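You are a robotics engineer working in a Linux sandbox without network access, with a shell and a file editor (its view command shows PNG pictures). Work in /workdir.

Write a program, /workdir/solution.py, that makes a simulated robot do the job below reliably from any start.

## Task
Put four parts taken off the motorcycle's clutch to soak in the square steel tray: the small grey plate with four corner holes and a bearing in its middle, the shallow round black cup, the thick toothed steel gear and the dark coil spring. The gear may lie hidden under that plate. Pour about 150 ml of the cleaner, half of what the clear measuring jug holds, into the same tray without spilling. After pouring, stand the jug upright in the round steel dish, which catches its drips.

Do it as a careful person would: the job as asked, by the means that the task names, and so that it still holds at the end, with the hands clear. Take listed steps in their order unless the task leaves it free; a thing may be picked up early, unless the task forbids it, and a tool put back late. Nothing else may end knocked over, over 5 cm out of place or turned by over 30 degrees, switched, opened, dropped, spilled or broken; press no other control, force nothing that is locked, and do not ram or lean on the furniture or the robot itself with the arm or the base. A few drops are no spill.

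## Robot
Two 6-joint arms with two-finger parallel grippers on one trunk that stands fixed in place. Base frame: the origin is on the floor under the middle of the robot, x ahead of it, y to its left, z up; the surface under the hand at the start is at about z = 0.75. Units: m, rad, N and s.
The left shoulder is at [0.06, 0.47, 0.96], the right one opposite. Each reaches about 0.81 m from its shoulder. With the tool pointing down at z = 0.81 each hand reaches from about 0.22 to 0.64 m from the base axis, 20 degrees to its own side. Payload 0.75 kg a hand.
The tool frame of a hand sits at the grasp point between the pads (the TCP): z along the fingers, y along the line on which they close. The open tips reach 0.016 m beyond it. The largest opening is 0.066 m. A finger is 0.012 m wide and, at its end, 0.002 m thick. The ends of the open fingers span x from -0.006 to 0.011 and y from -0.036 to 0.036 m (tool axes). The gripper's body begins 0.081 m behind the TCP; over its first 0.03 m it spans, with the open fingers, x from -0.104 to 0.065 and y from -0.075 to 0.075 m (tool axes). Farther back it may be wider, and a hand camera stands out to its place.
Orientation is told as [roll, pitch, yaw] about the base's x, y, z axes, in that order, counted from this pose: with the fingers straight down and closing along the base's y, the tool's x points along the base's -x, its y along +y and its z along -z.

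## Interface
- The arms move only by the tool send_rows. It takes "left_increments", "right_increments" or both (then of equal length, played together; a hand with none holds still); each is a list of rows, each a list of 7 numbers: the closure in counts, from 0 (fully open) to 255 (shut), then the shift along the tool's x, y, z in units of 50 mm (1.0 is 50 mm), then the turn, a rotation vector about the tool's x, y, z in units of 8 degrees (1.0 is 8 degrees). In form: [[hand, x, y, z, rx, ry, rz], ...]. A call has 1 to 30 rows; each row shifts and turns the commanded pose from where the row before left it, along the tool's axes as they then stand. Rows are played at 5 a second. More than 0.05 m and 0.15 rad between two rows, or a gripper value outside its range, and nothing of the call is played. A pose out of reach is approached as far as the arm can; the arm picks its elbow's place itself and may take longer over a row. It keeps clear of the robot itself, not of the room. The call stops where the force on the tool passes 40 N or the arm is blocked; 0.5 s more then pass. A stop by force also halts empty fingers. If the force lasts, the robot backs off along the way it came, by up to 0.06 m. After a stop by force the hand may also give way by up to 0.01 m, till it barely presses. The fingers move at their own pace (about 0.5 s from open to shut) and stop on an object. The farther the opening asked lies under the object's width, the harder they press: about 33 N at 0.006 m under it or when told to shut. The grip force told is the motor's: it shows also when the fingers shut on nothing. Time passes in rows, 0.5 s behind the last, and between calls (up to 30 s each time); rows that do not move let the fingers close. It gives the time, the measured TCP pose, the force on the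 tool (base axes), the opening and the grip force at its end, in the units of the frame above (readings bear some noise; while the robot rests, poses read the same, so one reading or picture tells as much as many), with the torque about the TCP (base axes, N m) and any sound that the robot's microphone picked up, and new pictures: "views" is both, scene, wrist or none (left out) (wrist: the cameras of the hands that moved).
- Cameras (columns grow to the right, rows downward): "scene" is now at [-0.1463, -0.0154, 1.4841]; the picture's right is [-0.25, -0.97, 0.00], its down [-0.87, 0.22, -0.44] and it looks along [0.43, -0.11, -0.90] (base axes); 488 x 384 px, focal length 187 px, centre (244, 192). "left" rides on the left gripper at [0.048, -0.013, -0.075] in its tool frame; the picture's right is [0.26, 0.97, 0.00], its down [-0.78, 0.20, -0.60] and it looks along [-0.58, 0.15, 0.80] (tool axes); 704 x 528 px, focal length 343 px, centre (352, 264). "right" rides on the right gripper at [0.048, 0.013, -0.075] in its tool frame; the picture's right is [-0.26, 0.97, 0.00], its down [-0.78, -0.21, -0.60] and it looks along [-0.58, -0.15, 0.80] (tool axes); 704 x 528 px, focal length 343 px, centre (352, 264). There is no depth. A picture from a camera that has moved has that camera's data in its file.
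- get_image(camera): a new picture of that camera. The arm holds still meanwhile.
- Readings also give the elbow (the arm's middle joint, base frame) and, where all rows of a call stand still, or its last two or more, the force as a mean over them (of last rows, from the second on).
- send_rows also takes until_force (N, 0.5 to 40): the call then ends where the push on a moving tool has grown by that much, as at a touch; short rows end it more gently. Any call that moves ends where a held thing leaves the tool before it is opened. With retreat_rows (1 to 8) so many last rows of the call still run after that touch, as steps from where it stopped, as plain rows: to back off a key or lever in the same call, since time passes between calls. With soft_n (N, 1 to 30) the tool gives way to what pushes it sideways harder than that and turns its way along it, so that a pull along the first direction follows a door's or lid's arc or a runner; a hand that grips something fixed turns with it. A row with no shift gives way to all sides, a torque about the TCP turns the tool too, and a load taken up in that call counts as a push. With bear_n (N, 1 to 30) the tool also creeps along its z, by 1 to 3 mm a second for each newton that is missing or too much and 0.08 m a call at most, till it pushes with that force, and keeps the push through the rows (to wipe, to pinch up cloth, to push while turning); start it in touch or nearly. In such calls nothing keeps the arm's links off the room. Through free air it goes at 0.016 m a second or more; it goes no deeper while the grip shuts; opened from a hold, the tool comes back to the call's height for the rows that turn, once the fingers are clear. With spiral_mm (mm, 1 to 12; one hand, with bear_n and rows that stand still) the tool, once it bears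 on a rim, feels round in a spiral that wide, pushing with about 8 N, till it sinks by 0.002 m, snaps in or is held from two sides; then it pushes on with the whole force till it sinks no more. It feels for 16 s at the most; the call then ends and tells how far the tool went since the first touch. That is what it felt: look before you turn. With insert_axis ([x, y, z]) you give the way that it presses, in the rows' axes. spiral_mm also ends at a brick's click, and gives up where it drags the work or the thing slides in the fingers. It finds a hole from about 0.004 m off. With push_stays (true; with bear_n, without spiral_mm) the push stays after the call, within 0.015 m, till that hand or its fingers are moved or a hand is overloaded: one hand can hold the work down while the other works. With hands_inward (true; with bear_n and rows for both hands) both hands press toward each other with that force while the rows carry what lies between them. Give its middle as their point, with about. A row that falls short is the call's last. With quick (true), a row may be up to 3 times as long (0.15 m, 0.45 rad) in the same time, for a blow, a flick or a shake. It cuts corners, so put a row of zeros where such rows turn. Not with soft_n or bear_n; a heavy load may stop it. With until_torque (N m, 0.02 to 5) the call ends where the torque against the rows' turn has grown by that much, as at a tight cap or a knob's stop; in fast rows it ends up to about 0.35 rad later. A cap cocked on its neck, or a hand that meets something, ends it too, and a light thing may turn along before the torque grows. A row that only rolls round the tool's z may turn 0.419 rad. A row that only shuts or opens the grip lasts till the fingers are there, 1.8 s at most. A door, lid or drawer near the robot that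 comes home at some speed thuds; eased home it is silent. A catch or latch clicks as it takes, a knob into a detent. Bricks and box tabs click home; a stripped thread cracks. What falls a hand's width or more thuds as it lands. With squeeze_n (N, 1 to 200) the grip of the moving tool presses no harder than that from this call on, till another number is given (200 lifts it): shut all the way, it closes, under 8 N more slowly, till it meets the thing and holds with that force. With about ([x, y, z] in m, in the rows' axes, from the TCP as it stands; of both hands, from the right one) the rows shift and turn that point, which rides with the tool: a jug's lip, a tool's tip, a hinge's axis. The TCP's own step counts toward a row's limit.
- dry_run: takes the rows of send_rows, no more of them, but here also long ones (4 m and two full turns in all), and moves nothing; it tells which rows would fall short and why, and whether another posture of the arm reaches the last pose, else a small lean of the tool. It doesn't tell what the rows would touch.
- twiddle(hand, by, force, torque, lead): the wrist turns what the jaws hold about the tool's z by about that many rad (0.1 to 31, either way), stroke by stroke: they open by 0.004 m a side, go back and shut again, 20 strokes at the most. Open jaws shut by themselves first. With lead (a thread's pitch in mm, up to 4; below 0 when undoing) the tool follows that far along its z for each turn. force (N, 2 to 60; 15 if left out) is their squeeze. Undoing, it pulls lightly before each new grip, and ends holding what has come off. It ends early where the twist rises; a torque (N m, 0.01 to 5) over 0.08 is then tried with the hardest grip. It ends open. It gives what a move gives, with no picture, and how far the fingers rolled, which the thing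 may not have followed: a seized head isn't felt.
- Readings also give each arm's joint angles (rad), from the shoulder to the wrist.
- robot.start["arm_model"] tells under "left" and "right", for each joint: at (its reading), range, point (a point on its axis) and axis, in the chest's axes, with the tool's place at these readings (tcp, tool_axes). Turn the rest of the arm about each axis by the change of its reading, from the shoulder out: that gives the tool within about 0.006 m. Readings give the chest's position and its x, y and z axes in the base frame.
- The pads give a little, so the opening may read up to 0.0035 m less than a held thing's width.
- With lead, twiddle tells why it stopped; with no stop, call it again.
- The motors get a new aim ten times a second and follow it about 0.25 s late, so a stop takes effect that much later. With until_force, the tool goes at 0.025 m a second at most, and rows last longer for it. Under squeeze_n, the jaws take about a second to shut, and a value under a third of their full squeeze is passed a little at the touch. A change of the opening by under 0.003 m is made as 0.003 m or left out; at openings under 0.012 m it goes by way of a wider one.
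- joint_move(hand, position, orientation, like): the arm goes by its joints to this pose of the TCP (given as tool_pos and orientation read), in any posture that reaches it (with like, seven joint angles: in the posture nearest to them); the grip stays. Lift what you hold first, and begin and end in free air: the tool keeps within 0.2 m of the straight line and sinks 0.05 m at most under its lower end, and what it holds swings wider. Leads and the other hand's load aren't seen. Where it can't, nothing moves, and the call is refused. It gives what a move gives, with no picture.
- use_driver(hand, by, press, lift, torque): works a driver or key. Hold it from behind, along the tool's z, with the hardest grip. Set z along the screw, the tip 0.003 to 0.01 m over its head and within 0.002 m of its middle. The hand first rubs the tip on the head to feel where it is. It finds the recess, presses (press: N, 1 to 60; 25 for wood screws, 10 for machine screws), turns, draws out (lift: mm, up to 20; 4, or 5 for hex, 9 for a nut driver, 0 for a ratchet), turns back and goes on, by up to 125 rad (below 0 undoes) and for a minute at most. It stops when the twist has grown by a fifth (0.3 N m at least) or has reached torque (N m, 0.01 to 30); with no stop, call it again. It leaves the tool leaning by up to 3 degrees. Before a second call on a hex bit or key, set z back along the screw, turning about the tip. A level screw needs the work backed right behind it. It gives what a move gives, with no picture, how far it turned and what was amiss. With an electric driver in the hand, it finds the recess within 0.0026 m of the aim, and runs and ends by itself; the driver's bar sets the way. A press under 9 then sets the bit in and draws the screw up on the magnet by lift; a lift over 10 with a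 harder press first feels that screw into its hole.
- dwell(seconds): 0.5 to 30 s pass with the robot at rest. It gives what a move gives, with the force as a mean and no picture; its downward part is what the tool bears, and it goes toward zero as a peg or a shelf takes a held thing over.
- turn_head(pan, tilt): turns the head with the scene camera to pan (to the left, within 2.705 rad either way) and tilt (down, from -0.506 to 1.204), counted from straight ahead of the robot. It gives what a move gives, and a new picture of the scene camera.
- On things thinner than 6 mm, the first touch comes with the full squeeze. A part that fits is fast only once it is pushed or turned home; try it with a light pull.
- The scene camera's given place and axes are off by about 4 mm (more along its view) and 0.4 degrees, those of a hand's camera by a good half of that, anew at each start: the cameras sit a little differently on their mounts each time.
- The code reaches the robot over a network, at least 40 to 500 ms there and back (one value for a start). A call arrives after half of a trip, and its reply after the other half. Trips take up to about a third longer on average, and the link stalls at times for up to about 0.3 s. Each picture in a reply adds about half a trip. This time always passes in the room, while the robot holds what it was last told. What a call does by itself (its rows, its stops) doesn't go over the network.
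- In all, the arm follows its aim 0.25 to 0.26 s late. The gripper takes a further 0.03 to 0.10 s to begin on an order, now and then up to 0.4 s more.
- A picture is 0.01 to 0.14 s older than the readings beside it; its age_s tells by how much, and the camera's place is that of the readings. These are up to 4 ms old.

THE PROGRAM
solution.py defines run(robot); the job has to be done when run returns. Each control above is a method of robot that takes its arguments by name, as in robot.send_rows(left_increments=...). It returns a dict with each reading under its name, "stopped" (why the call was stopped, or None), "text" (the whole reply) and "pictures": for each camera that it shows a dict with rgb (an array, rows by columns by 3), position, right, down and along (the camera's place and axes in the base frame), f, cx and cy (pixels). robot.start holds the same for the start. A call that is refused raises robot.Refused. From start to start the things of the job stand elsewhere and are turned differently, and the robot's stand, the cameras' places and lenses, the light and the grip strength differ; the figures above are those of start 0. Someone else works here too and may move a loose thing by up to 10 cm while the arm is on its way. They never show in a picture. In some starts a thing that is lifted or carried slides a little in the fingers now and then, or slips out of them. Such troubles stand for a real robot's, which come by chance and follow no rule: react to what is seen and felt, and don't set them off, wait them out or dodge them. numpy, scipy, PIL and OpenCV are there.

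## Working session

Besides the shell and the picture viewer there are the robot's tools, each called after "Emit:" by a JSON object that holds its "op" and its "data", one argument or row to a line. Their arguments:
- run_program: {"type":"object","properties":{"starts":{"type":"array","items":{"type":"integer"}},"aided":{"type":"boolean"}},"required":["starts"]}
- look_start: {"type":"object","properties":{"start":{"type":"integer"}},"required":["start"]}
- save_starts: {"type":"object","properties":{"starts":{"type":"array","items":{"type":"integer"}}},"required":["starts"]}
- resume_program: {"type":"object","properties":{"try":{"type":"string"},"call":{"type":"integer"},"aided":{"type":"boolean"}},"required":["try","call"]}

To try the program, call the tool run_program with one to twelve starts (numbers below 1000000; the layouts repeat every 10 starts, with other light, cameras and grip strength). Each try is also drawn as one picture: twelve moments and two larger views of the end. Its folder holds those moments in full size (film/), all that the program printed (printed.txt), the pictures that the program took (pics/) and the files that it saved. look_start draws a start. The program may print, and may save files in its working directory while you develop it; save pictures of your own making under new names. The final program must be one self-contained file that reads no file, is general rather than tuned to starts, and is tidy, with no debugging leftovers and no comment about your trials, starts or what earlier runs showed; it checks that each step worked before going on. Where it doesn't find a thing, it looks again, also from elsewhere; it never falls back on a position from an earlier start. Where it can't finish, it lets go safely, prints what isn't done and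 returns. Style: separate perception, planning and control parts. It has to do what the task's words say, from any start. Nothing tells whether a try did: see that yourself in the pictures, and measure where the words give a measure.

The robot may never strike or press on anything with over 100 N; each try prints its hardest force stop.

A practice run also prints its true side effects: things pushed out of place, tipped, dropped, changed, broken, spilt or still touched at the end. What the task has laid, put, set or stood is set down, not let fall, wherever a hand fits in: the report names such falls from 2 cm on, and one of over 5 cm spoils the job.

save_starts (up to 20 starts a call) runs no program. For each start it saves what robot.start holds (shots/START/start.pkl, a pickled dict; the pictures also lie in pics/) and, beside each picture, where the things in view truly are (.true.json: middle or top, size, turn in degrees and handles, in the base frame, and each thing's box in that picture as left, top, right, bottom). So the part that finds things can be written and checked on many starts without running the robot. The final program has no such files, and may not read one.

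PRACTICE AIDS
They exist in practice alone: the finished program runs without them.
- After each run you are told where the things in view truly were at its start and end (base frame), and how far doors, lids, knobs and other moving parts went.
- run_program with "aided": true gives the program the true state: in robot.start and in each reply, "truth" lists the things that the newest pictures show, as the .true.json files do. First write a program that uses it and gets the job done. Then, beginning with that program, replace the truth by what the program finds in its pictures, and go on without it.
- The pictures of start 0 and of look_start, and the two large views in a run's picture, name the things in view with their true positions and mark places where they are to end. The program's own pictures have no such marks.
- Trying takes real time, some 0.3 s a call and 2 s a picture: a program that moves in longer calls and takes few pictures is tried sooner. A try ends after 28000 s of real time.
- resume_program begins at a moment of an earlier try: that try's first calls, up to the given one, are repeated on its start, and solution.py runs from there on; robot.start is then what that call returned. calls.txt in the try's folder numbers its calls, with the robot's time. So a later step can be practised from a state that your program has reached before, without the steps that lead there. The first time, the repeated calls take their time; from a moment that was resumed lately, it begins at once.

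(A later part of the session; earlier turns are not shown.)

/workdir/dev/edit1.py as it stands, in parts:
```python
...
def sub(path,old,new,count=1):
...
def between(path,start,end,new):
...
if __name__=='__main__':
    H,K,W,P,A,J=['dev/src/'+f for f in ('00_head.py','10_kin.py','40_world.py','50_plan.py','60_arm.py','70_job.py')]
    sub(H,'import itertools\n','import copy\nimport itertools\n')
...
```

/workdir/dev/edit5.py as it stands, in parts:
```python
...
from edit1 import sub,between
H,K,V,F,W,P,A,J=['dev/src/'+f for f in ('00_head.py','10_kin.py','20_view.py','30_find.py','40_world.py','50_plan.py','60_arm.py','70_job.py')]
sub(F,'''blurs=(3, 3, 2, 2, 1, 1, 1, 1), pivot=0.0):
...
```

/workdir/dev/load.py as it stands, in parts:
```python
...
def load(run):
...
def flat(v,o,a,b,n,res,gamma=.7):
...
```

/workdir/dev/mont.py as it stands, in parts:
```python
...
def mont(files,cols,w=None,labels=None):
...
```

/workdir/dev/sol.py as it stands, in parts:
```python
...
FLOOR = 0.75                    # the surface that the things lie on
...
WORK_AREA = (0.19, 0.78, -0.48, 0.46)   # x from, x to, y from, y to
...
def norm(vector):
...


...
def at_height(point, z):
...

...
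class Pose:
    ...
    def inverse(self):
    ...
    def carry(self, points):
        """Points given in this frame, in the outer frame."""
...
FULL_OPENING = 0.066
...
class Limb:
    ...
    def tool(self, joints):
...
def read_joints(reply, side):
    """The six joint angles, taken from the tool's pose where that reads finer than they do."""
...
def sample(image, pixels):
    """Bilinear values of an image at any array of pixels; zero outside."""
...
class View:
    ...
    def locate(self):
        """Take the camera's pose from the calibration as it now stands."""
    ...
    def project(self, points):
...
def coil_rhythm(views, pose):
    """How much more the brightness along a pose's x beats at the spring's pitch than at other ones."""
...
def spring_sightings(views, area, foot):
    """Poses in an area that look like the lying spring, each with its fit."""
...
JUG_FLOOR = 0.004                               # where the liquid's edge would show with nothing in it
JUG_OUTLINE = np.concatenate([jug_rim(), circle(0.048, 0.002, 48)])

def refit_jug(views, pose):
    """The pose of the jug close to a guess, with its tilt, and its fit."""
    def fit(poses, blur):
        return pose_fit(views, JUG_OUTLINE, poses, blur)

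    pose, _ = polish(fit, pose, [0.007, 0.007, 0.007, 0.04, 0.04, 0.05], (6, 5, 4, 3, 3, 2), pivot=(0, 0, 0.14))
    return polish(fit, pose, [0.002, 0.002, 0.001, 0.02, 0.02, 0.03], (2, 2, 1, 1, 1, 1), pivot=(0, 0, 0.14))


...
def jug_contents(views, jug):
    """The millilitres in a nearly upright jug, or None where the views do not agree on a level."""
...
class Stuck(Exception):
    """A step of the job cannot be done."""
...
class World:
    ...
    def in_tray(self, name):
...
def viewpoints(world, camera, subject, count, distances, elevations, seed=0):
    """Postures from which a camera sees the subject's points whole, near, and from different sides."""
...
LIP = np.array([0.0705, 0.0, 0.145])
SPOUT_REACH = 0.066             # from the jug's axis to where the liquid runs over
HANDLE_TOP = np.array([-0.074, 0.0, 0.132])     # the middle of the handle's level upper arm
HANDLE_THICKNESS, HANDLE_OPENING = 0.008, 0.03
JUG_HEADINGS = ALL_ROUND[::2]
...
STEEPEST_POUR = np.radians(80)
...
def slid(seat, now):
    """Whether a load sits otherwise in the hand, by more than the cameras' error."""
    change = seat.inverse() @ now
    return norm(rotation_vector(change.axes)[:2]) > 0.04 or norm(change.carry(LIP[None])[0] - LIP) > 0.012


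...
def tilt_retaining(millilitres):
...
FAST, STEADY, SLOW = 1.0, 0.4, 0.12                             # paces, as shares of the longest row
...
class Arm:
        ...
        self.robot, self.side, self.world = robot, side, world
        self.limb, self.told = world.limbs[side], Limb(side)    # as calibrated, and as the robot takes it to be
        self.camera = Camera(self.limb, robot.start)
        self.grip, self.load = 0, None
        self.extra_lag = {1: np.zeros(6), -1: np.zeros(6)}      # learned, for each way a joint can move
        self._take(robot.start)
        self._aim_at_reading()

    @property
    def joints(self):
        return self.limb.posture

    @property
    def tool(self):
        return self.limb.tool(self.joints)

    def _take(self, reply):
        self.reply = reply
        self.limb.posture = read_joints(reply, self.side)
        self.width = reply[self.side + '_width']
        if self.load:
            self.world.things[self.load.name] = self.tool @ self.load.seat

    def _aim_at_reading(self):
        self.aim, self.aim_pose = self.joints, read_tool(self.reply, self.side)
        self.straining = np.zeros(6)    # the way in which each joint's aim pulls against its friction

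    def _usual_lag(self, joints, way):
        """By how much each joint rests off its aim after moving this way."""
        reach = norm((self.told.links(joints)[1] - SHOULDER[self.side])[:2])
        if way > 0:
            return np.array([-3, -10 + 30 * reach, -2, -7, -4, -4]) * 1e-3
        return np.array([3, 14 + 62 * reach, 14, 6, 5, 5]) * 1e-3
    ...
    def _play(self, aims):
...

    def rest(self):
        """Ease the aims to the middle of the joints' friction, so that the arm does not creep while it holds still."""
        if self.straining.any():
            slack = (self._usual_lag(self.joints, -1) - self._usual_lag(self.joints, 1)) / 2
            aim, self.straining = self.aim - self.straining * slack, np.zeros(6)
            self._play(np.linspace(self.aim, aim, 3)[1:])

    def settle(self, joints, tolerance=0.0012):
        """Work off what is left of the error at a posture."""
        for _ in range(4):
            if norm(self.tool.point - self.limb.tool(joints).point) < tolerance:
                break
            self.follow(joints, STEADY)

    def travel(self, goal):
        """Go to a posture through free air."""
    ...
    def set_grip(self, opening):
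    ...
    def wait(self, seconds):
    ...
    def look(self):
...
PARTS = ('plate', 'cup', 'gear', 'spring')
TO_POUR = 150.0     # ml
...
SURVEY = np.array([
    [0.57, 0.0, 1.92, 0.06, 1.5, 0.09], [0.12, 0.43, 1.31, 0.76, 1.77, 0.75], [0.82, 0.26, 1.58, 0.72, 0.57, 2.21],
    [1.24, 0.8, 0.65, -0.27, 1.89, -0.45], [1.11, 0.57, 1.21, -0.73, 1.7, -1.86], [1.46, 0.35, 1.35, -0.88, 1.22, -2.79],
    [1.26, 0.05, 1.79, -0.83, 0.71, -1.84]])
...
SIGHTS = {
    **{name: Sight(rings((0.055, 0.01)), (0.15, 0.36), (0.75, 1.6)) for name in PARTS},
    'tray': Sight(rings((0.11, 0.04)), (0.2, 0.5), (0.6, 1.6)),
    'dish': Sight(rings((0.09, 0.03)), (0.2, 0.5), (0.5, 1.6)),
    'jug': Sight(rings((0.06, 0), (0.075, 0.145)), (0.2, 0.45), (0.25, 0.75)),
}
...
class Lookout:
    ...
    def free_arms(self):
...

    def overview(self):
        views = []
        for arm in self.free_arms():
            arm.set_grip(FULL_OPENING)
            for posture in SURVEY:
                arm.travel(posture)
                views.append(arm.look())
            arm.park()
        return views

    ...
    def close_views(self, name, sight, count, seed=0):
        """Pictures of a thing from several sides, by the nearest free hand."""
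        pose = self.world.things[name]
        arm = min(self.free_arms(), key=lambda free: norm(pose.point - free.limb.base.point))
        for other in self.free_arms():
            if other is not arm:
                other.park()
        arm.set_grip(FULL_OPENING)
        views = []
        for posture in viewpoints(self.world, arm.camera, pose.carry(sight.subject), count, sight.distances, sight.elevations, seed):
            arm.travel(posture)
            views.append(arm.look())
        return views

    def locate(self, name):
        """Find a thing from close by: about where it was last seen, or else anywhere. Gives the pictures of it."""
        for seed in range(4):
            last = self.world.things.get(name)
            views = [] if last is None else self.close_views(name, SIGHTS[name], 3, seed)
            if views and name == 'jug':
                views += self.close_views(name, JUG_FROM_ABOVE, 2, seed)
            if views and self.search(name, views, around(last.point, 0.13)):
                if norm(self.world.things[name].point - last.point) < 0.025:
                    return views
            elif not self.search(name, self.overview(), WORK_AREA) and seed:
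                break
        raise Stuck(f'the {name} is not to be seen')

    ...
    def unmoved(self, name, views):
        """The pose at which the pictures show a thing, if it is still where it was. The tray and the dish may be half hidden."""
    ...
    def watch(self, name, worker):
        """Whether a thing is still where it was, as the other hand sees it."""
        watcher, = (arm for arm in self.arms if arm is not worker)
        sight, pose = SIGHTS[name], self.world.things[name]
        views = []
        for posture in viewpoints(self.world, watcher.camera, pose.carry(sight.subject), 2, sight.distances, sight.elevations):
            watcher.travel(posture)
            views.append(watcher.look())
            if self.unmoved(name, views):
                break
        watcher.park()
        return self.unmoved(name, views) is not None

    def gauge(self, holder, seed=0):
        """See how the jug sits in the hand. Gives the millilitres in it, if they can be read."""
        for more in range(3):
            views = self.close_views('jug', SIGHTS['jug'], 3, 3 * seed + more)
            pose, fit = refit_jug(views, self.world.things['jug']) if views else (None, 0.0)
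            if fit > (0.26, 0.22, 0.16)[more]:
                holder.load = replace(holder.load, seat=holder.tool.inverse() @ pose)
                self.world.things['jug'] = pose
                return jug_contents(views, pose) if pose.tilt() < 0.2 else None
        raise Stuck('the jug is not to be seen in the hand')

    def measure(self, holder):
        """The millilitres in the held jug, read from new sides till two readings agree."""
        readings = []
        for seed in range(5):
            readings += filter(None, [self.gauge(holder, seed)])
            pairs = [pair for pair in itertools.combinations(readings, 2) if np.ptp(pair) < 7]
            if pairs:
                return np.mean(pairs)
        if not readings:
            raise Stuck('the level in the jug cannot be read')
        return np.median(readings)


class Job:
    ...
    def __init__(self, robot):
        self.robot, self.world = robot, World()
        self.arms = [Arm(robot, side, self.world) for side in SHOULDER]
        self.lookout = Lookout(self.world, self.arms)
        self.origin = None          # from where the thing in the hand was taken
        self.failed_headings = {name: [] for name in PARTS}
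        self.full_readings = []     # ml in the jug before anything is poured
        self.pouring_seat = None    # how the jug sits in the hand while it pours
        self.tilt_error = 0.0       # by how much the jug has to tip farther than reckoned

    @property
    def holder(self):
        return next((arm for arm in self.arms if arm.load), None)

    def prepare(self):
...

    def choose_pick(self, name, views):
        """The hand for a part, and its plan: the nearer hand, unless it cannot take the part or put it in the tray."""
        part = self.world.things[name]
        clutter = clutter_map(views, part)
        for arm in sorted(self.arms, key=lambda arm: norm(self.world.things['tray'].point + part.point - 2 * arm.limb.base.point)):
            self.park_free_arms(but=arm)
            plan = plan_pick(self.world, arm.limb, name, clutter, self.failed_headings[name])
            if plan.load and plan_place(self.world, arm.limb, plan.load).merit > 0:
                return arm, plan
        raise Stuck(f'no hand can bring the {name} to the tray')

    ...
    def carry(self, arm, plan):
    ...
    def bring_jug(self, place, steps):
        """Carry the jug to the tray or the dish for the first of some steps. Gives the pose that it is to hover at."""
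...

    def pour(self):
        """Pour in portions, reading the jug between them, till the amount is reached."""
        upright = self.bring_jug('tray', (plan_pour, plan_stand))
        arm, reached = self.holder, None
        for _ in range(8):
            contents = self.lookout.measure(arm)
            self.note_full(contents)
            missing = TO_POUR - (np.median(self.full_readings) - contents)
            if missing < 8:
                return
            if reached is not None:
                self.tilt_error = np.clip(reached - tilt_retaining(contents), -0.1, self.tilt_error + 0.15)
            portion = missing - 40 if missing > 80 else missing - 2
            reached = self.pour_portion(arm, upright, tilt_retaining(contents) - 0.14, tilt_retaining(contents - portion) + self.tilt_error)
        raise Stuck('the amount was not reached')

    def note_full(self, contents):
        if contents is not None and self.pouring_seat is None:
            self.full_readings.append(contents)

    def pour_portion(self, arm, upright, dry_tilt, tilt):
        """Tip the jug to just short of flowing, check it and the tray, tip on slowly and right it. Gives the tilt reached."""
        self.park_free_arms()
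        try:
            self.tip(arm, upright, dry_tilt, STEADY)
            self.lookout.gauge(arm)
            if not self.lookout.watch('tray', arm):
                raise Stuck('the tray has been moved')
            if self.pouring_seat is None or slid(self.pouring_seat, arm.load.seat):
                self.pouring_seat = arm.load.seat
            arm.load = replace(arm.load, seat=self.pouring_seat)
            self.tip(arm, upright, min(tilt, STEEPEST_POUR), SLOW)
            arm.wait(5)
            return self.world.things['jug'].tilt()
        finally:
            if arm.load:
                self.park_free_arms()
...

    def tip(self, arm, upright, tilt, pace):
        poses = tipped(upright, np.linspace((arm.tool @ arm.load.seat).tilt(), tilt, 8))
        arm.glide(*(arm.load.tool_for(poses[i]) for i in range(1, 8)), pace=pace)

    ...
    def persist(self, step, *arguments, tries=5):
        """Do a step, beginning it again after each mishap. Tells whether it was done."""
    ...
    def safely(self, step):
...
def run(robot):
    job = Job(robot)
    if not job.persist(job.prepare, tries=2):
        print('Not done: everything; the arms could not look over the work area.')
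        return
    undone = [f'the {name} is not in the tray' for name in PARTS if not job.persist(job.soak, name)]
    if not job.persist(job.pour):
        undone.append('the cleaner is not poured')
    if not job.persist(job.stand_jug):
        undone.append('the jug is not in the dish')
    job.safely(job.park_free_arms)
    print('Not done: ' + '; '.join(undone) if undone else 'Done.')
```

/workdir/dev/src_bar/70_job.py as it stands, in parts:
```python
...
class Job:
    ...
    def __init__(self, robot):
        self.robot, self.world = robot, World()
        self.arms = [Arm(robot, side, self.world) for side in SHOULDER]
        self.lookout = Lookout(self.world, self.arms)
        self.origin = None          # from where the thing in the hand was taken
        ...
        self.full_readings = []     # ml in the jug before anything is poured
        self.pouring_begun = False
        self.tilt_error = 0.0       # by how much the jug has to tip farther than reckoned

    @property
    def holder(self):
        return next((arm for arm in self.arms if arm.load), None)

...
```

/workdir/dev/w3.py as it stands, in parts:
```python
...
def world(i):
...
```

```bash
cd /workdir; cat dev/w8.py; cat dev/load.py; ls runs | tail -12; grep -n "def read_joints" -A14 dev/src/10_kin.py; for r in 31 32 35 36; do grep -A1 "refit_jug" runs/022_start$r/log.txt | grep refit_jug | sed 's/.* f\(0\.[0-9]*\).*/\1/' | tr '\n' ' '; echo; done
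```

```text
exec(open('dev/load.py').read())
HT=(-.074,0,.132)
def varA(views,pose): return refit_jug(views,pose)
def mk(s1,prior,outline=JUG_OUTLINE,n=1):
    def f(views,pose):
        grip=pose.carry(np.array([HT]))[0]
        def fit(poses,blur): return pose_fit(views,outline,poses,blur)-prior*(norm(poses.carry(np.array([HT]))[...,0,:]-grip)/.01)**2
        p,_=polish(fit,pose,s1,(6,5,4,3,3,2),pivot=HT)
        p,_=polish(fit,p,[0.002,0.002,0.001,0.02,0.02,0.03],(2,2,1,1,1,1),pivot=(0,0,.14))
        return p,pose_fit(views,JUG_OUTLINE,p[None],1)[0]
    return f
VAR={'A':varA,'B':mk([.004,.004,.003,.07,.07,.08],0),'C':mk([.004,.004,.003,.07,.07,.08],.005)}
for r in sys.argv[1:]:
    V=[v for v in load('runs/'+r) if v.tag.startswith('gauge')]
    for k in range(0,len(V),3):
        vs=V[k:k+3];p0=Pose(*vs[0].shot['things']['jug'])
        if p0.tilt()>.3: continue
        o=[]
        for n,f in VAR.items():
            p,ft=f(vs,p0);c=jug_contents(vs,p);o.append('%s f%.2f z%.1f %s'%(n,ft,1e3*(p.point[2]-vs[1].truth['measuring jug']['centre'][2]+.0725),'%.0f'%c if c else '-'))
        print(r[-2:],vs[0].n,' | '.join(o))
import sys,pickle,glob,time;sys.path.insert(0,'dev')
exec(open('dev/sol.py').read());exec(open('dev/devlog.py').read())
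from mont import mont
def load(run):
    D=pickle.load(open(run+'/data.pkl','rb'));C={h:Camera(Limb(h),D['start']) for h in SHOULDER}
    for h in C: C[h].correct(np.r_[D['corr'][h],np.zeros(17-len(D['corr'][h]))])
    V=[]
    for s in D['shots']:
        v=View(C[s['side']],s['pic'],s['bend'],s.get('width',.066),s['hiding']);v.tag=s['tag'];v.truth=s['truth'];v.n=s['n'];v.shot=s;V.append(v)
    return V
RUNS=['runs/010_start1']+sorted(glob.glob('runs/011_*'))
def flat(v,o,a,b,n,res,gamma=.7):
    I,J=np.meshgrid(np.arange(n),np.arange(n),indexing='ij')
    P=o+(I[...,None]-n/2)*res*np.array(a)+(J[...,None]-n/2)*res*np.array(b)
    im=cv2.remap(v.rgb,v.project(P).astype(np.float32),None,cv2.INTER_CUBIC).clip(0,1)
    return np.ascontiguousarray((255*im[...,::-1]**gamma).astype(np.uint8))
def ticks(im,res):
    n=len(im);s=int(round(.01/res))
    for k in range(n//2%s,n,s):
        im[k,n//2%s::s]=(0,0,255) if k==n//2 else (0,255,255);im[k,n//2]=(0,0,255);im[k,:4]=im[-4:,k]=(0,255,255)
    return im
def bgr(v,g=.8): return np.ascontiguousarray((255*v.rgb[...,::-1]**g).astype(np.uint8))
018_start1
019_start1
020_start1
021_start1
022_start31
022_start32
022_start35
022_start36
023_start32
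024_start32
025_start32
026_start32
97:def read_joints(reply, side):
98-    """The six joint angles, taken from the tool's pose where that reads finer than they do."""
99-    coarse = np.delete(reply[side + '_joint angles'], 2)
100-    fine = Limb(side).solve(read_tool(reply, side), bend_of(coarse))
101-    return fine if np.all(np.abs(fine - coarse) < 0.03) else coarse
102-
103-
104-def finger_points(opening):
105-    """Points on the edges of both wedge-shaped fingers, in the tool frame."""
106-    z = np.linspace(0.015, -0.06, 11)
107-    share = (0.015 - z) / 0.065
108-    sides = (-0.004 - 0.024 * share, 0.003 - 0.003 * share, 0.010 + 0.018 * share)
109-    faces = (opening / 2 + 0.005 * share, opening / 2 + 0.003 + 0.028 * share)
110-    finger = np.concatenate([np.stack([x, y, z], -1) for x in sides for y in faces])
111-    return np.stack([finger, finger * [1, -1, 1]])
0.28 0.34 0.33 0.35 0.37 0.35 0.32 0.36 0.38 0.34 0.34 0.33 0.31 0.34 0.37 0.31 0.31 0.37 
0.21 0.30 0.24 0.26 0.26 0.23 0.16 0.17 0.18 0.25 0.26 0.20 0.22 0.18 0.16 0.16 0.25 0.26 0.22 0.23 0.19 0.15 0.17 0.25 0.26 0.24 0.25 0.32 0.32 0.32 0.27 
0.27 0.32 0.32 0.31 0.35 0.29 0.31 0.27 0.23 0.29 0.32 0.29 0.35 0.24 0.27 0.37 0.28 0.22 0.26 0.31 0.25 0.36 0.32 0.29 0.24 0.30 0.22 0.20 0.23 0.35 
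0.27 0.37 0.30 0.34 0.31 0.28 0.35 0.39 0.27 0.33 0.36 
```

```bash
cd /workdir; sed -i "s/V=\[v for v in load('runs\/'+r) if v.tag.startswith('gauge')\]/V=load('runs\/'+r,'gauge')/" dev/w8.py; sed -i "s/^def load(run):/def load(run,tag=''):/; s/    for s in D\['shots'\]:/    for s in D['shots']:\n        if not s['tag'].startswith(tag): continue/" dev/load.py; (timeout 500 python3 -u dev/w8.py 022_start32 > /tmp/a.txt 2>&1 & timeout 500 python3 -u dev/w8.py 022_start35 > /tmp/b.txt 2>&1; wait); cat /tmp/a.txt /tmp/b.txt
```

```text
32 237 A f0.21 z31.9 - | B f0.26 z-0.7 304 | C f0.26 z-0.7 303
32 243 A f0.30 z-1.1 303 | B f0.30 z-1.1 303 | C f0.30 z-1.2 303
32 254 A f0.24 z0.6 292 | B f0.24 z0.6 292 | C f0.24 z0.7 292
32 260 A f0.26 z0.8 284 | B f0.26 z0.7 286 | C f0.26 z0.7 284
32 266 A f0.26 z0.3 294 | B f0.26 z0.3 293 | C f0.26 z0.3 292
32 272 A f0.23 z1.1 291 | B f0.23 z1.0 291 | C f0.23 z0.9 291
32 306 A f0.25 z0.6 195 | B f0.25 z0.7 195 | C f0.25 z0.7 195
32 312 A f0.26 z0.1 192 | B f0.25 z0.2 192 | C f0.26 z0.2 193
32 318 A f0.20 z2.6 189 | B f0.19 z1.8 194 | C f0.20 z1.7 195
32 324 A f0.22 z0.7 193 | B f0.22 z0.7 194 | C f0.22 z0.7 194
32 357 A f0.25 z1.1 160 | B f0.25 z1.2 160 | C f0.25 z1.2 159
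32 363 A f0.26 z1.2 152 | B f0.26 z1.4 156 | C f0.26 z1.4 156
35 220 A f0.27 z-0.4 299 | B f0.26 z-0.1 300 | C f0.26 z0.1 301
35 234 A f0.32 z-0.1 307 | B f0.32 z-0.1 308 | C f0.33 z-0.0 308
35 240 A f0.32 z-0.7 290 | B f0.32 z-0.7 290 | C f0.32 z-0.6 290
35 246 A f0.31 z-0.2 - | B f0.31 z-0.2 - | C f0.31 z-0.2 -
35 252 A f0.35 z-0.1 294 | B f0.35 z-0.1 294 | C f0.35 z-0.1 294
35 276 A f0.31 z-0.3 189 | B f0.31 z-0.4 189 | C f0.31 z-0.3 189
35 282 A f0.27 z-0.3 186 | B f0.27 z-0.4 185 | C f0.27 z-0.4 186
35 313 A f0.32 z0.4 155 | B f0.32 z0.4 155 | C f0.32 z0.4 155
35 319 A f0.29 z-0.3 162 | B f0.30 z-0.2 163 | C f0.29 z-0.2 163
35 327 A f0.35 z0.1 157 | B f0.35 z0.4 155 | C f0.35 z0.4 156
35 356 A f0.37 z0.4 162 | B f0.37 z0.4 162 | C f0.36 z0.4 162
35 362 A f0.28 z0.5 165 | B f0.28 z0.7 167 | C f0.28 z0.6 166
35 394 A f0.31 z-0.4 128 | B f0.31 z-0.4 128 | C f0.31 z-0.2 131
35 400 A f0.25 z-3.4 182 | B f0.25 z-3.2 - | C f0.25 z-3.6 -
35 408 A f0.36 z1.1 146 | B f0.36 z1.1 147 | C f0.36 z1.2 148
35 414 A f0.32 z-0.2 141 | B f0.32 z-0.2 141 | C f0.31 z-0.2 141
35 424 A f0.29 z-0.6 135 | B f0.29 z-0.6 135 | C f0.29 z-0.6 135
35 510 A f0.24 z3.3 - | B f0.29 z-0.9 142 | C f0.29 z-0.9 143
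35 516 A f0.30 z-0.3 144 | B f0.30 z-0.3 144 | C f0.30 z-0.3 144
35 528 A f0.22 z19.8 - | B f0.23 z-0.5 140 | C f0.23 z-0.1 140
35 536 A f0.20 z-0.7 144 | B f0.22 z2.6 136 | C f0.22 z2.7 138
35 542 A f0.23 z1.0 134 | B f0.23 z1.0 135 | C f0.23 z1.1 135
```

```bash
cd /workdir; cp -r dev/src dev/src_022; cat > dev/edit20.py <<'EOF'
import sys;sys.path.insert(0,'dev')
from edit1 import sub,between
H,K,V,F,W,P,A,J=['dev/src/'+f for f in ('00_head.py','10_kin.py','20_view.py','30_find.py','40_world.py','50_plan.py','60_arm.py','70_job.py')]
# jug dimensions together, fit pivots at the handle
sub(P,"HANDLE_TOP = np.array([-0.074, 0.0, 0.132])     # the middle of the handle's level upper arm\n","")
sub(F,"JUG_OUTLINE =","HANDLE_TOP = np.array([-0.074, 0.0, 0.132])     # the middle of the handle's level upper arm\nJUG_OUTLINE =")
sub(F,"[0.007, 0.007, 0.007, 0.04, 0.04, 0.05], (6, 5, 4, 3, 3, 2), pivot=(0, 0, 0.14))","[0.004, 0.004, 0.003, 0.07, 0.07, 0.08], (6, 5, 4, 3, 3, 2), pivot=HANDLE_TOP)")
sub(P,"> 0.04 or norm(change.carry(LIP[None])[0] - LIP) > 0.012","> 0.05 or norm(change.carry(LIP[None])[0] - LIP) > 0.015")
# arm
sub(A,"""        self.limb.posture = read_joints(reply, self.side)
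""","""        for side, limb in self.world.limbs.items():
            limb.posture = read_joints(reply, side)
""")
sub(A,"""        self.straining = np.zeros(6)    # the way in which each joint's aim pulls against its friction
""","""        self.straining = np.zeros(6)    # the way in which each joint's aim pulls against its friction
        self.resting = self.joints      # where the arm was when its aims were last eased
""")
between(A,"    def rest(self):","    def settle(",'''    def rest(self):
        """Keep the arm from creeping while it holds still: ease its aims to the middle of the joints' friction."""
        slack = (self._usual_lag(self.joints, -1) - self._usual_lag(self.joints, 1)) / 2
        if self.straining.any():
            excess = self.straining * slack
        elif norm(self.tool.point - self.limb.tool(self.resting).point) > 0.0007:
            excess = np.clip(3 * (self.joints - self.resting), -slack / 2, slack / 2)
        else:
            return
        self._play(np.linspace(self.aim, self.aim - excess, 3)[1:])
        self.straining, self.resting = np.zeros(6), self.joints

''')
# lookout
sub(J,'''    def overview(self):
        views = []
        for arm in self.free_arms():
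            arm.set_grip(FULL_OPENING)
            for posture in SURVEY:
                arm.travel(posture)
                views.append(arm.look())
''','''    @property
    def holder(self):
        return next((arm for arm in self.arms if arm.load), None)

    def look_from(self, arm, posture):
        """A picture from a posture, while what the other hand holds is kept still."""
        if self.holder:
            self.holder.rest()
        arm.travel(posture)
        return arm.look()

    def overview(self):
        views = []
        for arm in self.free_arms():
            arm.set_grip(FULL_OPENING)
            views += [self.look_from(arm, posture) for posture in SURVEY]
''')
sub(J,'''        views = []
        for posture in viewpoints(self.world, arm.camera, pose.carry(sight.subject), count, sight.distances, sight.elevations, seed):
            arm.travel(posture)
            views.append(arm.look())
        return views
''','''        for posture in viewpoints(self.world, arm.camera, pose.carry(sight.subject), count, sight.distances, sight.elevations, seed):
            yield self.look_from(arm, posture)
''')
sub(J,'''"""Pictures of a thing from several sides, by the nearest free hand."""''','''"""Pictures of a thing from several sides, taken one by one by the nearest free hand."""''')
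sub(J,"views = [] if last is None else self.close_views(name, SIGHTS[name], 3, seed)","views = [] if last is None else list(self.close_views(name, SIGHTS[name], 3, seed))")
sub(J,'''            watcher.travel(posture)
            views.append(watcher.look())
''','''            views.append(self.look_from(watcher, posture))
''')
between(J,"    def gauge(self, holder","    def measure(",'''    def gauge(self, holder, seed=0):
        """See how the jug sits in the hand. Gives the millilitres in it, if they can be read."""
        for more, least_fit in enumerate((0.21, 0.18, 0.15)):
            views, hands = [], []
            for view in self.close_views('jug', SIGHTS['jug'], 3, 3 * seed + more):
                views.append(view)
                hands.append(holder.tool)
            for view, hand in zip(views, hands):
                view.pose = holder.tool @ hand.inverse() @ view.pose    # as if the hand had not crept meanwhile
            pose, fit = refit_jug(views, holder.tool @ holder.load.seat) if views else (None, 0.0)
            if fit > least_fit:
                holder.load = replace(holder.load, seat=holder.tool.inverse() @ pose)
                self.world.things['jug'] = pose
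                return jug_contents(views, pose) if pose.tilt() < 0.2 else None
        raise Stuck('the jug is not to be seen in the hand')

''')
sub(J,'''        self.pouring_seat = None    # how the jug sits in the hand while it pours
        self.tilt_error = 0.0       # by how much the jug has to tip farther than reckoned

    @property
    def holder(self):
        return next((arm for arm in self.arms if arm.load), None)
''','''        self.pouring_begun = False

    @property
    def holder(self):
        return self.lookout.holder
''')
between(J,"    def pour(self):","    def tip(self",'''    def pour(self):
        """Pour in portions, reading the jug between them, till the amount is reached."""
        upright = self.bring_jug('tray', (plan_pour, plan_stand))
        arm, seat, tilt = self.holder, None, 0.0
        for _ in range(8):
            contents = self.lookout.measure(arm)
            self.note_full(contents)
            missing = TO_POUR - (np.median(self.full_readings) - contents)
            if missing < 10:
                return
            if seat is None or slid(seat, arm.load.seat):
                seat, tilt = arm.load.seat, tilt_retaining(contents - max(missing - 35, missing / 3))
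            else:
                tilt += tilt_retaining(contents - missing) - tilt_retaining(contents)
            arm.load = replace(arm.load, seat=seat)
            self.pour_portion(arm, upright, tilt_retaining(contents) - 0.1, min(tilt, STEEPEST_POUR))
        raise Stuck('the amount was not reached')

    def note_full(self, contents):
        if contents is not None and not self.pouring_begun:
            self.full_readings.append(contents)

    def pour_portion(self, arm, upright, dry_tilt, tilt):
        """See that the tray is there, tip the jug to just short of flowing, tip on slowly, let it run and right it."""
        if not self.lookout.watch('tray', arm):
            raise Stuck('the tray has been moved')
        self.pouring_begun = True
        try:
            self.tip(arm, upright, dry_tilt, STEADY)
            self.tip(arm, upright, tilt, SLOW)
            arm.wait(5)
        finally:
            if arm.load:
                self.tip(arm, upright, 0.0, STEADY)

''')
sub(J,'''    def choose_pick(self''','''    def parts_in_tray(self):
        views = self.lookout.locate('tray')
        return [name for name in PARTS if name in self.world.things and self.world.in_tray(name) and self.lookout.unmoved(name, views)]

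    def choose_pick(self''')
sub(J,'''        try:
            step()
        except''','''        try:
            return step()
        except''')
sub(J,'''    undone = [f'the {name} is not in the tray' for name in PARTS if not job.persist(job.soak, name)]
''','''    for name in PARTS:
        job.persist(job.soak, name)
    soaking = job.safely(job.parts_in_tray) or ()
    undone = [f'the {name} is not in the tray' for name in PARTS if name not in soaking and not job.persist(job.soak, name, tries=3)]
''')
EOF
python3 dev/edit20.py; dev/build.sh dev/devlog.py dev/x2.py; python3 -c "
exec(open('/workdir/dev/sol.py').read())
for v in (300,265,200,185,150,130): print(v,np.degrees(tilt_retaining(v)))
"; grep -n "get_image" runs/022_start31/calls.txt | head -2; tail -3 runs/022_start31/calls.txt | cut -c1-200
```

```text
300 59.082942874377146
265 60.76633408792217
200 64.12897971412382
185 64.96025944502989
150 67.0072907459321
130 68.25988277169414
4:4 6.1 s get_image
6:6 10.4 s get_image
433 1043.9 s send_rows
434 1044.3 s get_image
435 1052.3 s send_rows
```

Emit:
{"op": "run_program", "data": {
  "starts": [40,43,44,47,48,49],
  "aided": true
}}

```text
start 40: the program ran to its end; ended at 715 s after 332 calls; force stops 0; side effects: none; picture: runs/027_start40/film.png
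truly, at the start (base frame, m): clutch lifter plate middle [0.632, 0.066, 0.774], turned -112.0 degrees; steel soaking tray middle [0.343, 0.172, 0.77], turned -124.0 degrees; oil spinner cup middle [0.585, 0.044, 0.76], turned -90.0 degrees; primary drive gear middle [0.639, 0.079, 0.76], turned -90.0 degrees; used clutch spring middle [0.572, 0.2, 0.759], turned -90.0 degrees; measuring jug middle [0.389, -0.1, 0.822], turned -90.0 degrees; steel bolt dish middle [0.562, -0.216, 0.766], turned -173.0 degrees; wire brush middle [0.265, -0.27, 0.77], turned 88.0 degrees; blue plastic scraper middle [0.374, -0.244, 0.761], turned 85.0 degrees; black side panel middle [0.653, 0.051, 0.762], turned -90.0 degrees; clutch flange bolt middle [0.667, 0.034, 0.757], turned 75.0 degrees; clutch flange bolt middle [0.683, 0.045, 0.757], turned 64.0 degrees; clutch flange bolt middle [0.686, 0.057, 0.757], turned 61.0 degrees; small washer middle [0.683, -0.225, 0.751], turned -90.0 degrees; clutch flange bolt middle [0.686, 0.071, 0.758], turned 56.0 degrees
truly, at the end (base frame, m): clutch lifter plate middle [0.391, 0.172, 0.76], turned -76.0 degrees; steel soaking tray middle [0.343, 0.172, 0.77], turned -124.0 degrees; oil spinner cup middle [0.295, 0.151, 0.761], turned 134.0 degrees; primary drive gear middle [0.341, 0.219, 0.761], turned 18.0 degrees; measuring jug middle [0.562, -0.232, 0.826], turned -82.0 degrees; steel bolt dish middle [0.562, -0.216, 0.766], turned -173.0 degrees; blue plastic scraper middle [0.374, -0.244, 0.761], turned 85.0 degrees; wire brush middle [0.265, -0.27, 0.77], turned 88.0 degrees; oily grey rag middle [0.29, -0.55, 0.758], its own corners [[0.351, -0.473, 0.751], [0.385, -0.562, 0.751], [0.261, -0.656, 0.751], [0.201, -0.539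, 0.749]], 72% lying open; low round stool middle [0.566, 0.553, 0.833], turned -90.0 degrees; new friction plate middle [0.515, -0.498, 0.76], turned -57.0 degrees; new friction plate middle [0.515, -0.497, 0.757], turned -68.0 degrees; new friction plate middle [0.515, -0.496, 0.754], turned -79.0 degrees; new friction plate middle [0.515, -0.495, 0.751], turned -90.0 degrees
Done.

start 43: the program ran to its end; ended at 818 s after 359 calls; force stops 0; side effects: none; picture: runs/027_start43/film.png
truly, at the start (base frame, m): clutch lifter plate middle [0.632, 0.066, 0.774], turned -112.0 degrees; steel soaking tray middle [0.34, 0.181, 0.77], turned -103.0 degrees; oil spinner cup middle [0.585, 0.044, 0.76], turned -90.0 degrees; primary drive gear middle [0.639, 0.079, 0.76], turned -90.0 degrees; used clutch spring middle [0.572, 0.2, 0.759], turned -90.0 degrees; measuring jug middle [0.389, -0.1, 0.822], turned -90.0 degrees; steel bolt dish middle [0.54, -0.17, 0.766], turned -90.0 degrees; wire brush middle [0.265, -0.27, 0.77], turned 88.0 degrees; blue plastic scraper middle [0.374, -0.244, 0.761], turned 85.0 degrees
truly, at the end (base frame, m): clutch lifter plate middle [0.382, 0.214, 0.76], turned -54.0 degrees; steel soaking tray middle [0.34, 0.181, 0.77], turned -103.0 degrees; oil spinner cup middle [0.357, 0.135, 0.761], turned -161.0 degrees; primary drive gear middle [0.295, 0.168, 0.761], turned 133.0 degrees; used clutch spring middle [0.317, 0.235, 0.763], turned 165.0 degrees; measuring jug middle [0.544, -0.185, 0.826], turned -80.0 degrees; steel bolt dish middle [0.54, -0.17, 0.766], turned -90.0 degrees; blue plastic scraper middle [0.374, -0.244, 0.761], turned 85.0 degrees; wire brush middle [0.265, -0.27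, 0.77], turned 88.0 degrees; oily grey rag middle [0.29, -0.55, 0.758], its own corners [[0.351, -0.473, 0.751], [0.386, -0.562, 0.751], [0.261, -0.656, 0.751], [0.201, -0.539, 0.749]], 72% lying open; low round stool middle [0.565, 0.553, 0.833], turned -90.0 degrees; new friction plate middle [0.515, -0.498, 0.76], turned -57.0 degrees; new friction plate middle [0.515, -0.497, 0.757], turned -68.0 degrees; new friction plate middle [0.515, -0.496, 0.754], turned -79.0 degrees; new friction plate middle [0.515, -0.495, 0.751], turned -90.0 degrees
Done.

start 44: the program ran to its end; ended at 819 s after 354 calls; force stops 0; side effects: none; picture: runs/027_start44/film.png
truly, at the start (base frame, m): clutch lifter plate middle [0.582, 0.016, 0.774], turned -112.0 degrees; steel soaking tray middle [0.305, 0.057, 0.77], turned -170.0 degrees; oil spinner cup middle [0.535, -0.006, 0.76], turned -90.0 degrees; primary drive gear middle [0.589, 0.029, 0.76], turned -90.0 degrees; used clutch spring middle [0.522, 0.15, 0.759], turned -90.0 degrees; measuring jug middle [0.339, -0.15, 0.822], turned -90.0 degrees; steel bolt dish middle [0.49, -0.22, 0.766], turned -90.0 degrees; wire brush middle [0.215, -0.32, 0.77], turned 88.0 degrees; blue plastic scraper middle [0.324, -0.294, 0.761], turned 85.0 degrees; socket extension bar middle [0.594, 0.202, 0.763], turned -90.0 degrees; black side panel middle [0.603, 0.001, 0.762], turned -90.0 degrees; steel socket middle [0.631, 0.072, 0.764], turned -163.0 degrees; clutch flange bolt middle [0.617, -0.016, 0.757], turned 75.0 degrees; small nut middle [0.554, 0.343, 0.752], turned -80.0 degrees; clutch flange bolt middle [0.633, -0.005, 0.757], turned 64.0 degrees; clutch flange bolt middle [0.636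, 0.021, 0.758], turned 56.0 degrees
truly, at the end (base frame, m): clutch lifter plate middle [0.339, 0.095, 0.76], turned -32.0 degrees; steel soaking tray middle [0.305, 0.057, 0.77], turned -170.0 degrees; oil spinner cup middle [0.27, 0.027, 0.761], turned 134.0 degrees; primary drive gear middle [0.356, 0.027, 0.761], turned -85.0 degrees; measuring jug middle [0.484, -0.23, 0.826], turned -95.0 degrees; steel bolt dish middle [0.49, -0.22, 0.766], turned -90.0 degrees; blue plastic scraper middle [0.324, -0.294, 0.761], turned 85.0 degrees; low round stool middle [0.516, 0.503, 0.833], turned -90.0 degrees; wire brush middle [0.215, -0.32, 0.77], turned 88.0 degrees; new friction plate middle [0.465, -0.548, 0.76], turned -57.0 degrees; new friction plate middle [0.465, -0.547, 0.757], turned -68.0 degrees; new friction plate middle [0.465, -0.546, 0.754], turned -79.0 degrees; new friction plate middle [0.465, -0.545, 0.751], turned -90.0 degrees; oily grey rag middle [0.24, -0.6, 0.758], its own corners [[0.301, -0.523, 0.751], [0.335, -0.612, 0.751], [0.211, -0.706, 0.751], [0.151, -0.589, 0.749]], 72% lying open
Done.

start 47: the program ran to its end; ended at 833 s after 390 calls; force stops 0; side effects: none; picture: runs/027_start47/film.png
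truly, at the start (base frame, m): clutch lifter plate middle [0.632, 0.066, 0.774], turned -112.0 degrees; steel soaking tray middle [0.381, 0.102, 0.77], turned 4.0 degrees; oil spinner cup middle [0.585, 0.044, 0.76], turned -90.0 degrees; primary drive gear middle [0.639, 0.079, 0.76], turned -90.0 degrees; used clutch spring middle [0.572, 0.2, 0.759], turned -90.0 degrees; measuring jug middle [0.389, -0.1, 0.822], turned -90.0 degrees; steel bolt dish middle [0.564, -0.308, 0.766], turned -176.0 degrees; wire brush middle [0.265, -0.27, 0.77], turned 88.0 degrees; blue plastic scraper middle [0.374, -0.244, 0.761], turned 85.0 degrees; socket extension bar middle [0.644, 0.252, 0.763], turned -90.0 degrees; black side panel middle [0.653, 0.051, 0.762], turned -90.0 degrees; small washer middle [0.683, -0.225, 0.751], turned -90.0 degrees; steel socket middle [0.681, 0.122, 0.764], turned -163.0 degrees
truly, at the end (base frame, m): clutch lifter plate middle [0.353, 0.063, 0.76], turned -177.0 degrees; steel soaking tray middle [0.381, 0.102, 0.77], turned 4.0 degrees; oil spinner cup middle [0.416, 0.13, 0.761], turned -48.0 degrees; primary drive gear middle [0.417, 0.065, 0.761], turned -125.0 degrees; measuring jug middle [0.558, -0.314, 0.826], turned -129.0 degrees; steel bolt dish middle [0.564, -0.308, 0.766], turned -176.0 degrees; blue plastic scraper middle [0.374, -0.244, 0.761], turned 85.0 degrees; wire brush middle [0.265, -0.27, 0.77], turned 88.0 degrees; low round stool middle [0.566, 0.553, 0.833], turned -90.0 degrees; oily grey rag middle [0.29, -0.55, 0.758], its own corners [[0.351, -0.473, 0.751], [0.385, -0.562, 0.751], [0.261, -0.656, 0.751], [0.201, -0.539, 0.749]], 72% lying open; new friction plate middle [0.515, -0.498, 0.76],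 turned -57.0 degrees; new friction plate middle [0.515, -0.497, 0.757], turned -68.0 degrees; new friction plate middle [0.515, -0.496, 0.754], turned -79.0 degrees; new friction plate middle [0.515, -0.495, 0.751], turned -90.0 degrees
soak plate: the fingers missed the plate
Done.

start 48: the program ran to its end; ended at 2020 s after 878 calls; force stops 0; side effects: none; picture: runs/027_start48/film.png
truly, at the start (base frame, m): clutch lifter plate middle [0.582, 0.066, 0.774], turned -112.0 degrees; steel soaking tray middle [0.324, 0.11, 0.77], turned -84.0 degrees; oil spinner cup middle [0.535, 0.044, 0.76], turned -90.0 degrees; primary drive gear middle [0.589, 0.079, 0.76], turned -90.0 degrees; used clutch spring middle [0.522, 0.2, 0.759], turned -90.0 degrees; measuring jug middle [0.339, -0.1, 0.822], turned -90.0 degrees; steel bolt dish middle [0.521, -0.173, 0.766], turned 180.0 degrees; wire brush middle [0.215, -0.27, 0.77], turned 88.0 degrees; blue plastic scraper middle [0.324, -0.244, 0.761], turned 85.0 degrees; socket extension bar middle [0.594, 0.252, 0.763], turned -90.0 degrees
truly, at the end (base frame, m): clutch lifter plate middle [0.285, 0.132, 0.76], turned -49.0 degrees; steel soaking tray middle [0.324, 0.11, 0.77], turned -84.0 degrees; oil spinner cup middle [0.359, 0.136, 0.761], turned -53.0 degrees; primary drive gear middle [0.318, 0.065, 0.761], turned -168.0 degrees; used clutch spring middle [0.522, 0.2, 0.759], turned -90.0 degrees; measuring jug middle [0.524, -0.187, 0.826], turned -83.0 degrees; steel bolt dish middle [0.521, -0.173, 0.766], turned 180.0 degrees; blue plastic scraper middle [0.324, -0.244, 0.761], turned 85.0 degrees; low round stool middle [0.516, 0.553, 0.833], turned -90.0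 degrees; wire brush middle [0.215, -0.27, 0.77], turned 88.0 degrees; new friction plate middle [0.465, -0.498, 0.76], turned -57.0 degrees; new friction plate middle [0.465, -0.497, 0.757], turned -68.0 degrees; new friction plate middle [0.465, -0.496, 0.754], turned -79.0 degrees; new friction plate middle [0.465, -0.495, 0.751], turned -90.0 degrees; oily grey rag middle [0.24, -0.55, 0.758], its own corners [[0.301, -0.473, 0.751], [0.335, -0.562, 0.751], [0.211, -0.656, 0.751], [0.151, -0.539, 0.749]], 72% lying open
soak plate: the plate has left the hand
soak spring: the spring is not to be seen
soak spring: the spring is not to be seen
soak spring: the spring is not to be seen
soak spring: the spring is not to be seen
soak spring: the spring is not to be seen
soak spring: the spring is not to be seen
soak spring: the spring is not to be seen
soak spring: the spring is not to be seen
Not done: the spring is not in the tray

start 49: the program ran to its end; ended at 1211 s after 480 calls; force stops 0; side effects: none; picture: runs/027_start49/film.png
truly, at the start (base frame, m): clutch lifter plate middle [0.582, 0.066, 0.774], turned -112.0 degrees; steel soaking tray middle [0.29, 0.216, 0.77], turned -169.0 degrees; oil spinner cup middle [0.535, 0.044, 0.76], turned -90.0 degrees; primary drive gear middle [0.589, 0.079, 0.76], turned -90.0 degrees; used clutch spring middle [0.522, 0.2, 0.759], turned -90.0 degrees; measuring jug middle [0.339, -0.1, 0.822], turned -90.0 degrees; steel bolt dish middle [0.518, -0.242, 0.766], turned 85.0 degrees; blue plastic scraper middle [0.324, -0.244, 0.761], turned 85.0 degrees; wire brush middle [0.215, -0.27, 0.77], turned 88.0 degrees; black side panel middle [0.603, 0.051, 0.762], turned -90.0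 degrees; clutch flange bolt middle [0.617, 0.034, 0.757], turned 75.0 degrees; socket extension bar middle [0.594, 0.253, 0.763], turned -90.0 degrees; clutch flange bolt middle [0.636, 0.071, 0.758], turned 56.0 degrees; small washer middle [0.633, -0.225, 0.751], turned -90.0 degrees; steel socket middle [0.631, 0.122, 0.764], turned -163.0 degrees; small nut middle [0.554, 0.393, 0.752], turned -80.0 degrees
truly, at the end (base frame, m): clutch lifter plate middle [0.323, 0.254, 0.76], turned -38.0 degrees; steel soaking tray middle [0.29, 0.216, 0.77], turned -169.0 degrees; oil spinner cup middle [0.254, 0.185, 0.761], turned 144.0 degrees; primary drive gear middle [0.337, 0.188, 0.761], turned -91.0 degrees; measuring jug middle [0.517, -0.252, 0.826], turned -98.0 degrees; steel bolt dish middle [0.518, -0.242, 0.766], turned 85.0 degrees; blue plastic scraper middle [0.324, -0.244, 0.761], turned 85.0 degrees; wire brush middle [0.215, -0.27, 0.77], turned 88.0 degrees; new friction plate middle [0.465, -0.498, 0.76], turned -57.0 degrees; low round stool middle [0.515, 0.553, 0.833], turned -90.0 degrees; new friction plate middle [0.465, -0.497, 0.757], turned -68.0 degrees; new friction plate middle [0.465, -0.496, 0.754], turned -79.0 degrees; new friction plate middle [0.465, -0.495, 0.751], turned -90.0 degrees; oily grey rag middle [0.24, -0.55, 0.758], its own corners [[0.301, -0.473, 0.751], [0.336, -0.562, 0.751], [0.211, -0.656, 0.751], [0.151, -0.539, 0.749]], 72% lying open
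soak spring: the spring is not to be seen
Done.
```

```bash
cd /workdir; grep -E "spring" runs/027_start48/log.txt | cut -c1-170 | head -14; echo; grep -E "spring" runs/027_start49/log.txt | cut -c1-170 | head -30; cat dev/sh.py; for r in 40 43 44 47 48 49; do echo $r; grep -E "sightings spring" runs/027_start$r/log.txt | sed 's/.*spring //' | cut -c1-120 | head -4; done
```

```text
   36 sightings spring V0+14 =   
> 177 403s soak spring
> 177 403s locate spring
   211 sightings spring V45+14 =   
   245 sightings spring V59+14 =   
> 245 564s soak spring
> 245 564s locate spring
   279 sightings spring V73+14 =   
   313 sightings spring V87+14 =   
> 313 725s soak spring
> 313 725s locate spring
   347 sightings spring V101+14 =   
   381 sightings spring V115+14 =   (3s)
> 381 885s soak spring

   36 sightings spring V0+14 =   
> 153 398s soak spring
> 153 398s locate spring
   187 sightings spring V38+14 =   
   221 sightings spring V52+14 =   
> 221 579s soak spring
> 221 579s locate spring
   255 sightings spring V66+14 =   
   289 sightings spring V80+14 = [0.532 0.189 0.75 ] y0 t0.0 f0.48  
   295 sightings spring V94+3 = [0.535 0.19  0.75 ] y0 t0.0 f0.72  
   295 plan_pick spring = Plan(0.94 [0.531 0.189 0.77 ] h-172 l0.10)  
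   unmoved spring V97+1 f0.73 [-1.  1.  0.]
   ~seat spring 309 [ -3. -12.   9.] t 90 w0.0170
   ~seat spring 311 [  5. -14.   8.] t 89 w0.0170
   ~seat spring 312 [ 13. -11.   7.] t 89 w0.0170
> 320 842s locate spring
   327 sightings spring V99+3 = [0.2648 0.2429 0.75  ] y90 t0.0 f0.82  
   unmoved spring V102+3 f0.68 [0. 0. 0.]
exec(open('dev/load.py').read())
D=pickle.load(open(sys.argv[1]+'/data.pkl','rb'));S=D['shots'];I=[int(a) for a in sys.argv[4:]]
cv2.imwrite('out/a.png',mont([np.ascontiguousarray(S[i]['pic']['rgb'][...,::-1]) for i in I],int(sys.argv[2]),int(sys.argv[3]),['%d %s %s @%d'%(i,S[i]['side'],S[i]['tag'],S[i]['n']) for i in I]))
40
V0+14 = [0.572 0.198 0.75 ] y0 t0.0 f0.82  (3s)
V38+3 = [0.571 0.198 0.75 ] y0 t0.0 f0.71  
V43+3 = [0.3545 0.1214 0.75  ] y126 t0.0 f0.76  
43
V0+14 = [0.567 0.205 0.75 ] y0 t0.0 f0.72  (3s)
V38+3 = [0.567 0.206 0.75 ] y0 t0.0 f0.78  
V43+3 = [0.3102 0.2383 0.75  ] y78 t0.0 f1.04  
44
V0+14 = [0.524 0.151 0.75 ] y0 t0.0 f0.62  
V38+3 = [0.524 0.151 0.75 ] y0 t0.0 f0.62  
V43+3 = [0.2698 0.0923 0.75  ] y84 t0.0 f0.87  
47
V0+14 =   (3s)
V42+14 = [0.576 0.205 0.75 ] y0 t0.0 f0.47  
V56+3 = [0.577 0.207 0.75 ] y0 t0.0 f0.73  
V61+3 = [0.3541 0.1387 0.75  ] y90 t0.0 f0.73  
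48
V0+14 =   
V45+14 =   
V59+14 =   
V73+14 =   
49
V0+14 =   
V38+14 =   
V52+14 =   
V66+14 =   
```

```bash
cd /workdir; cat > dev/w9.py <<'EOF'
exec(open('dev/load.py').read())
for r in sys.argv[1:]:
    V=load('runs/'+r,'overview')
    for k in range(0,min(len(V),42),14):
        vs=V[k:k+14];t=vs[-1].truth.get('used clutch spring',{}).get('centre')
        f=sorted(spring_sightings(vs,WORK_AREA,FLOOR),key=fit_of,reverse=True)
        print(r,k,t,' '.join('(%.2f %.2f) %.2f r%.2f%s'%(*p.point[:2],s,6*coil_rhythm(vs,p),'*' if t and norm(p.point[:2]-t[:2])<.02 else '') for p,s in f))
        if k==0 and t:
            p=min(f,key=lambda q:norm(q[0].point[:2]-t[:2]))[0].point
            print('   per view',[ '%.2f/%.2f'%(norm(v.pose.point-p),sample(v.free,v.project(p[None]))[0]) for v in vs])
            cv2.imwrite('out/sp_%s.png'%r[-2:],mont([flat(v,at_height(p,.76),(-1,0,0),(0,-1,0),160,.0005) for v in vs],7,160,['']*14))
EOF
timeout 500 python3 -u dev/w9.py 027_start48 027_start49 027_start47 027_start40; python3 -c "
import cv2,numpy as np
cv2.imwrite('/workdir/out/a.png',np.vstack([cv2.imread('/workdir/out/sp_%s.png'%k) for k in (48,49,40)]))"
```

```text
027_start48 0 [0.522, 0.2, 0.759] (0.52 0.20) 0.42 r0.07* (0.52 0.04) 0.34 r-0.02 (0.63 0.06) 0.33 r-0.01 (0.57 0.14) 0.27 r0.00 (0.48 -0.46) 0.24 r-0.06
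   per view ['0.41/1.00', '0.39/1.00', '0.42/0.00', '0.44/0.00', '0.36/1.00', '0.54/1.00', '0.47/0.00', '0.64/0.00', '0.63/1.00', '0.46/1.00', '0.47/0.00', '0.46/0.00', '0.51/1.00', '0.53/1.00']
027_start48 14 [0.522, 0.2, 0.759] (0.63 0.06) 0.40 r-0.03 (0.52 0.20) 0.39 r0.07* (0.35 0.13) 0.29 r-0.02 (0.48 -0.46) 0.25 r-0.06 (0.50 -0.47) 0.24 r-0.06
027_start48 28 [0.522, 0.2, 0.759] (0.52 0.20) 0.42 r0.08* (0.63 0.06) 0.41 r-0.03 (0.35 0.13) 0.28 r-0.03 (0.48 -0.46) 0.25 r-0.06 (0.50 -0.47) 0.25 r-0.06
027_start49 0 [0.522, 0.2, 0.759] (0.53 0.19) 0.45 r0.09* (0.53 0.03) 0.32 r-0.02 (0.65 0.04) 0.27 r0.00 (0.47 -0.46) 0.23 r-0.06 (0.70 0.10) 0.18 r-0.08
   per view ['0.41/1.00', '0.39/1.00', '0.42/0.00', '0.45/0.00', '0.36/1.00', '0.55/1.00', '0.47/0.00', '0.64/0.00', '0.62/1.00', '0.46/1.00', '0.47/0.00', '0.46/0.00', '0.52/1.00', '0.53/1.00']
027_start49 14 [0.522, 0.2, 0.759] (0.53 0.19) 0.45 r0.09* (0.63 0.03) 0.36 r-0.00 (0.63 0.05) 0.36 r-0.02 (0.58 0.13) 0.26 r-0.01 (0.48 -0.46) 0.23 r-0.05
027_start49 28 [0.522, 0.2, 0.759] (0.53 0.19) 0.46 r0.09* (0.63 0.05) 0.36 r-0.02 (0.58 0.13) 0.26 r-0.00 (0.48 -0.46) 0.25 r-0.05 (0.27 0.19) 0.22 r-0.05
027_start47 0 [0.572, 0.2, 0.759] (0.58 0.20) 0.45 r0.07* (0.58 0.04) 0.34 r-0.00 (0.69 0.06) 0.30 r-0.01 (0.50 -0.45) 0.24 r-0.05 (0.54 -0.45) 0.20 r-0.06
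   per view ['0.44/1.00', '0.39/1.00', '0.43/0.00', '0.48/0.00', '0.39/1.00', '0.58/1.00', '0.50/0.00', '0.66/0.00', '0.62/1.00', '0.47/1.00', '0.49/0.00', '0.46/0.00', '0.55/1.00', '0.55/1.00']
027_start47 14 [0.572, 0.2, 0.759] (0.58 0.21) 0.47 r0.11* (0.68 0.07) 0.39 r-0.03 (0.41 0.13) 0.34 r-0.03 (0.35 0.07) 0.33 r0.04 (0.50 -0.45) 0.23 r-0.06
027_start40 0 [0.572, 0.2, 0.759] (0.57 0.20) 0.82 r0.25* (0.57 0.04) 0.31 r-0.04 (0.62 0.14) 0.29 r-0.02 (0.52 -0.45) 0.28 r-0.07 (0.69 0.05) 0.28 r-0.01
   per view ['0.44/1.00', '0.40/1.00', '0.44/0.00', '0.48/0.00', '0.38/1.00', '0.58/1.00', '0.50/1.00', '0.66/0.00', '0.63/1.00', '0.46/1.00', '0.50/0.00', '0.47/0.00', '0.54/0.00', '0.55/1.00']
```

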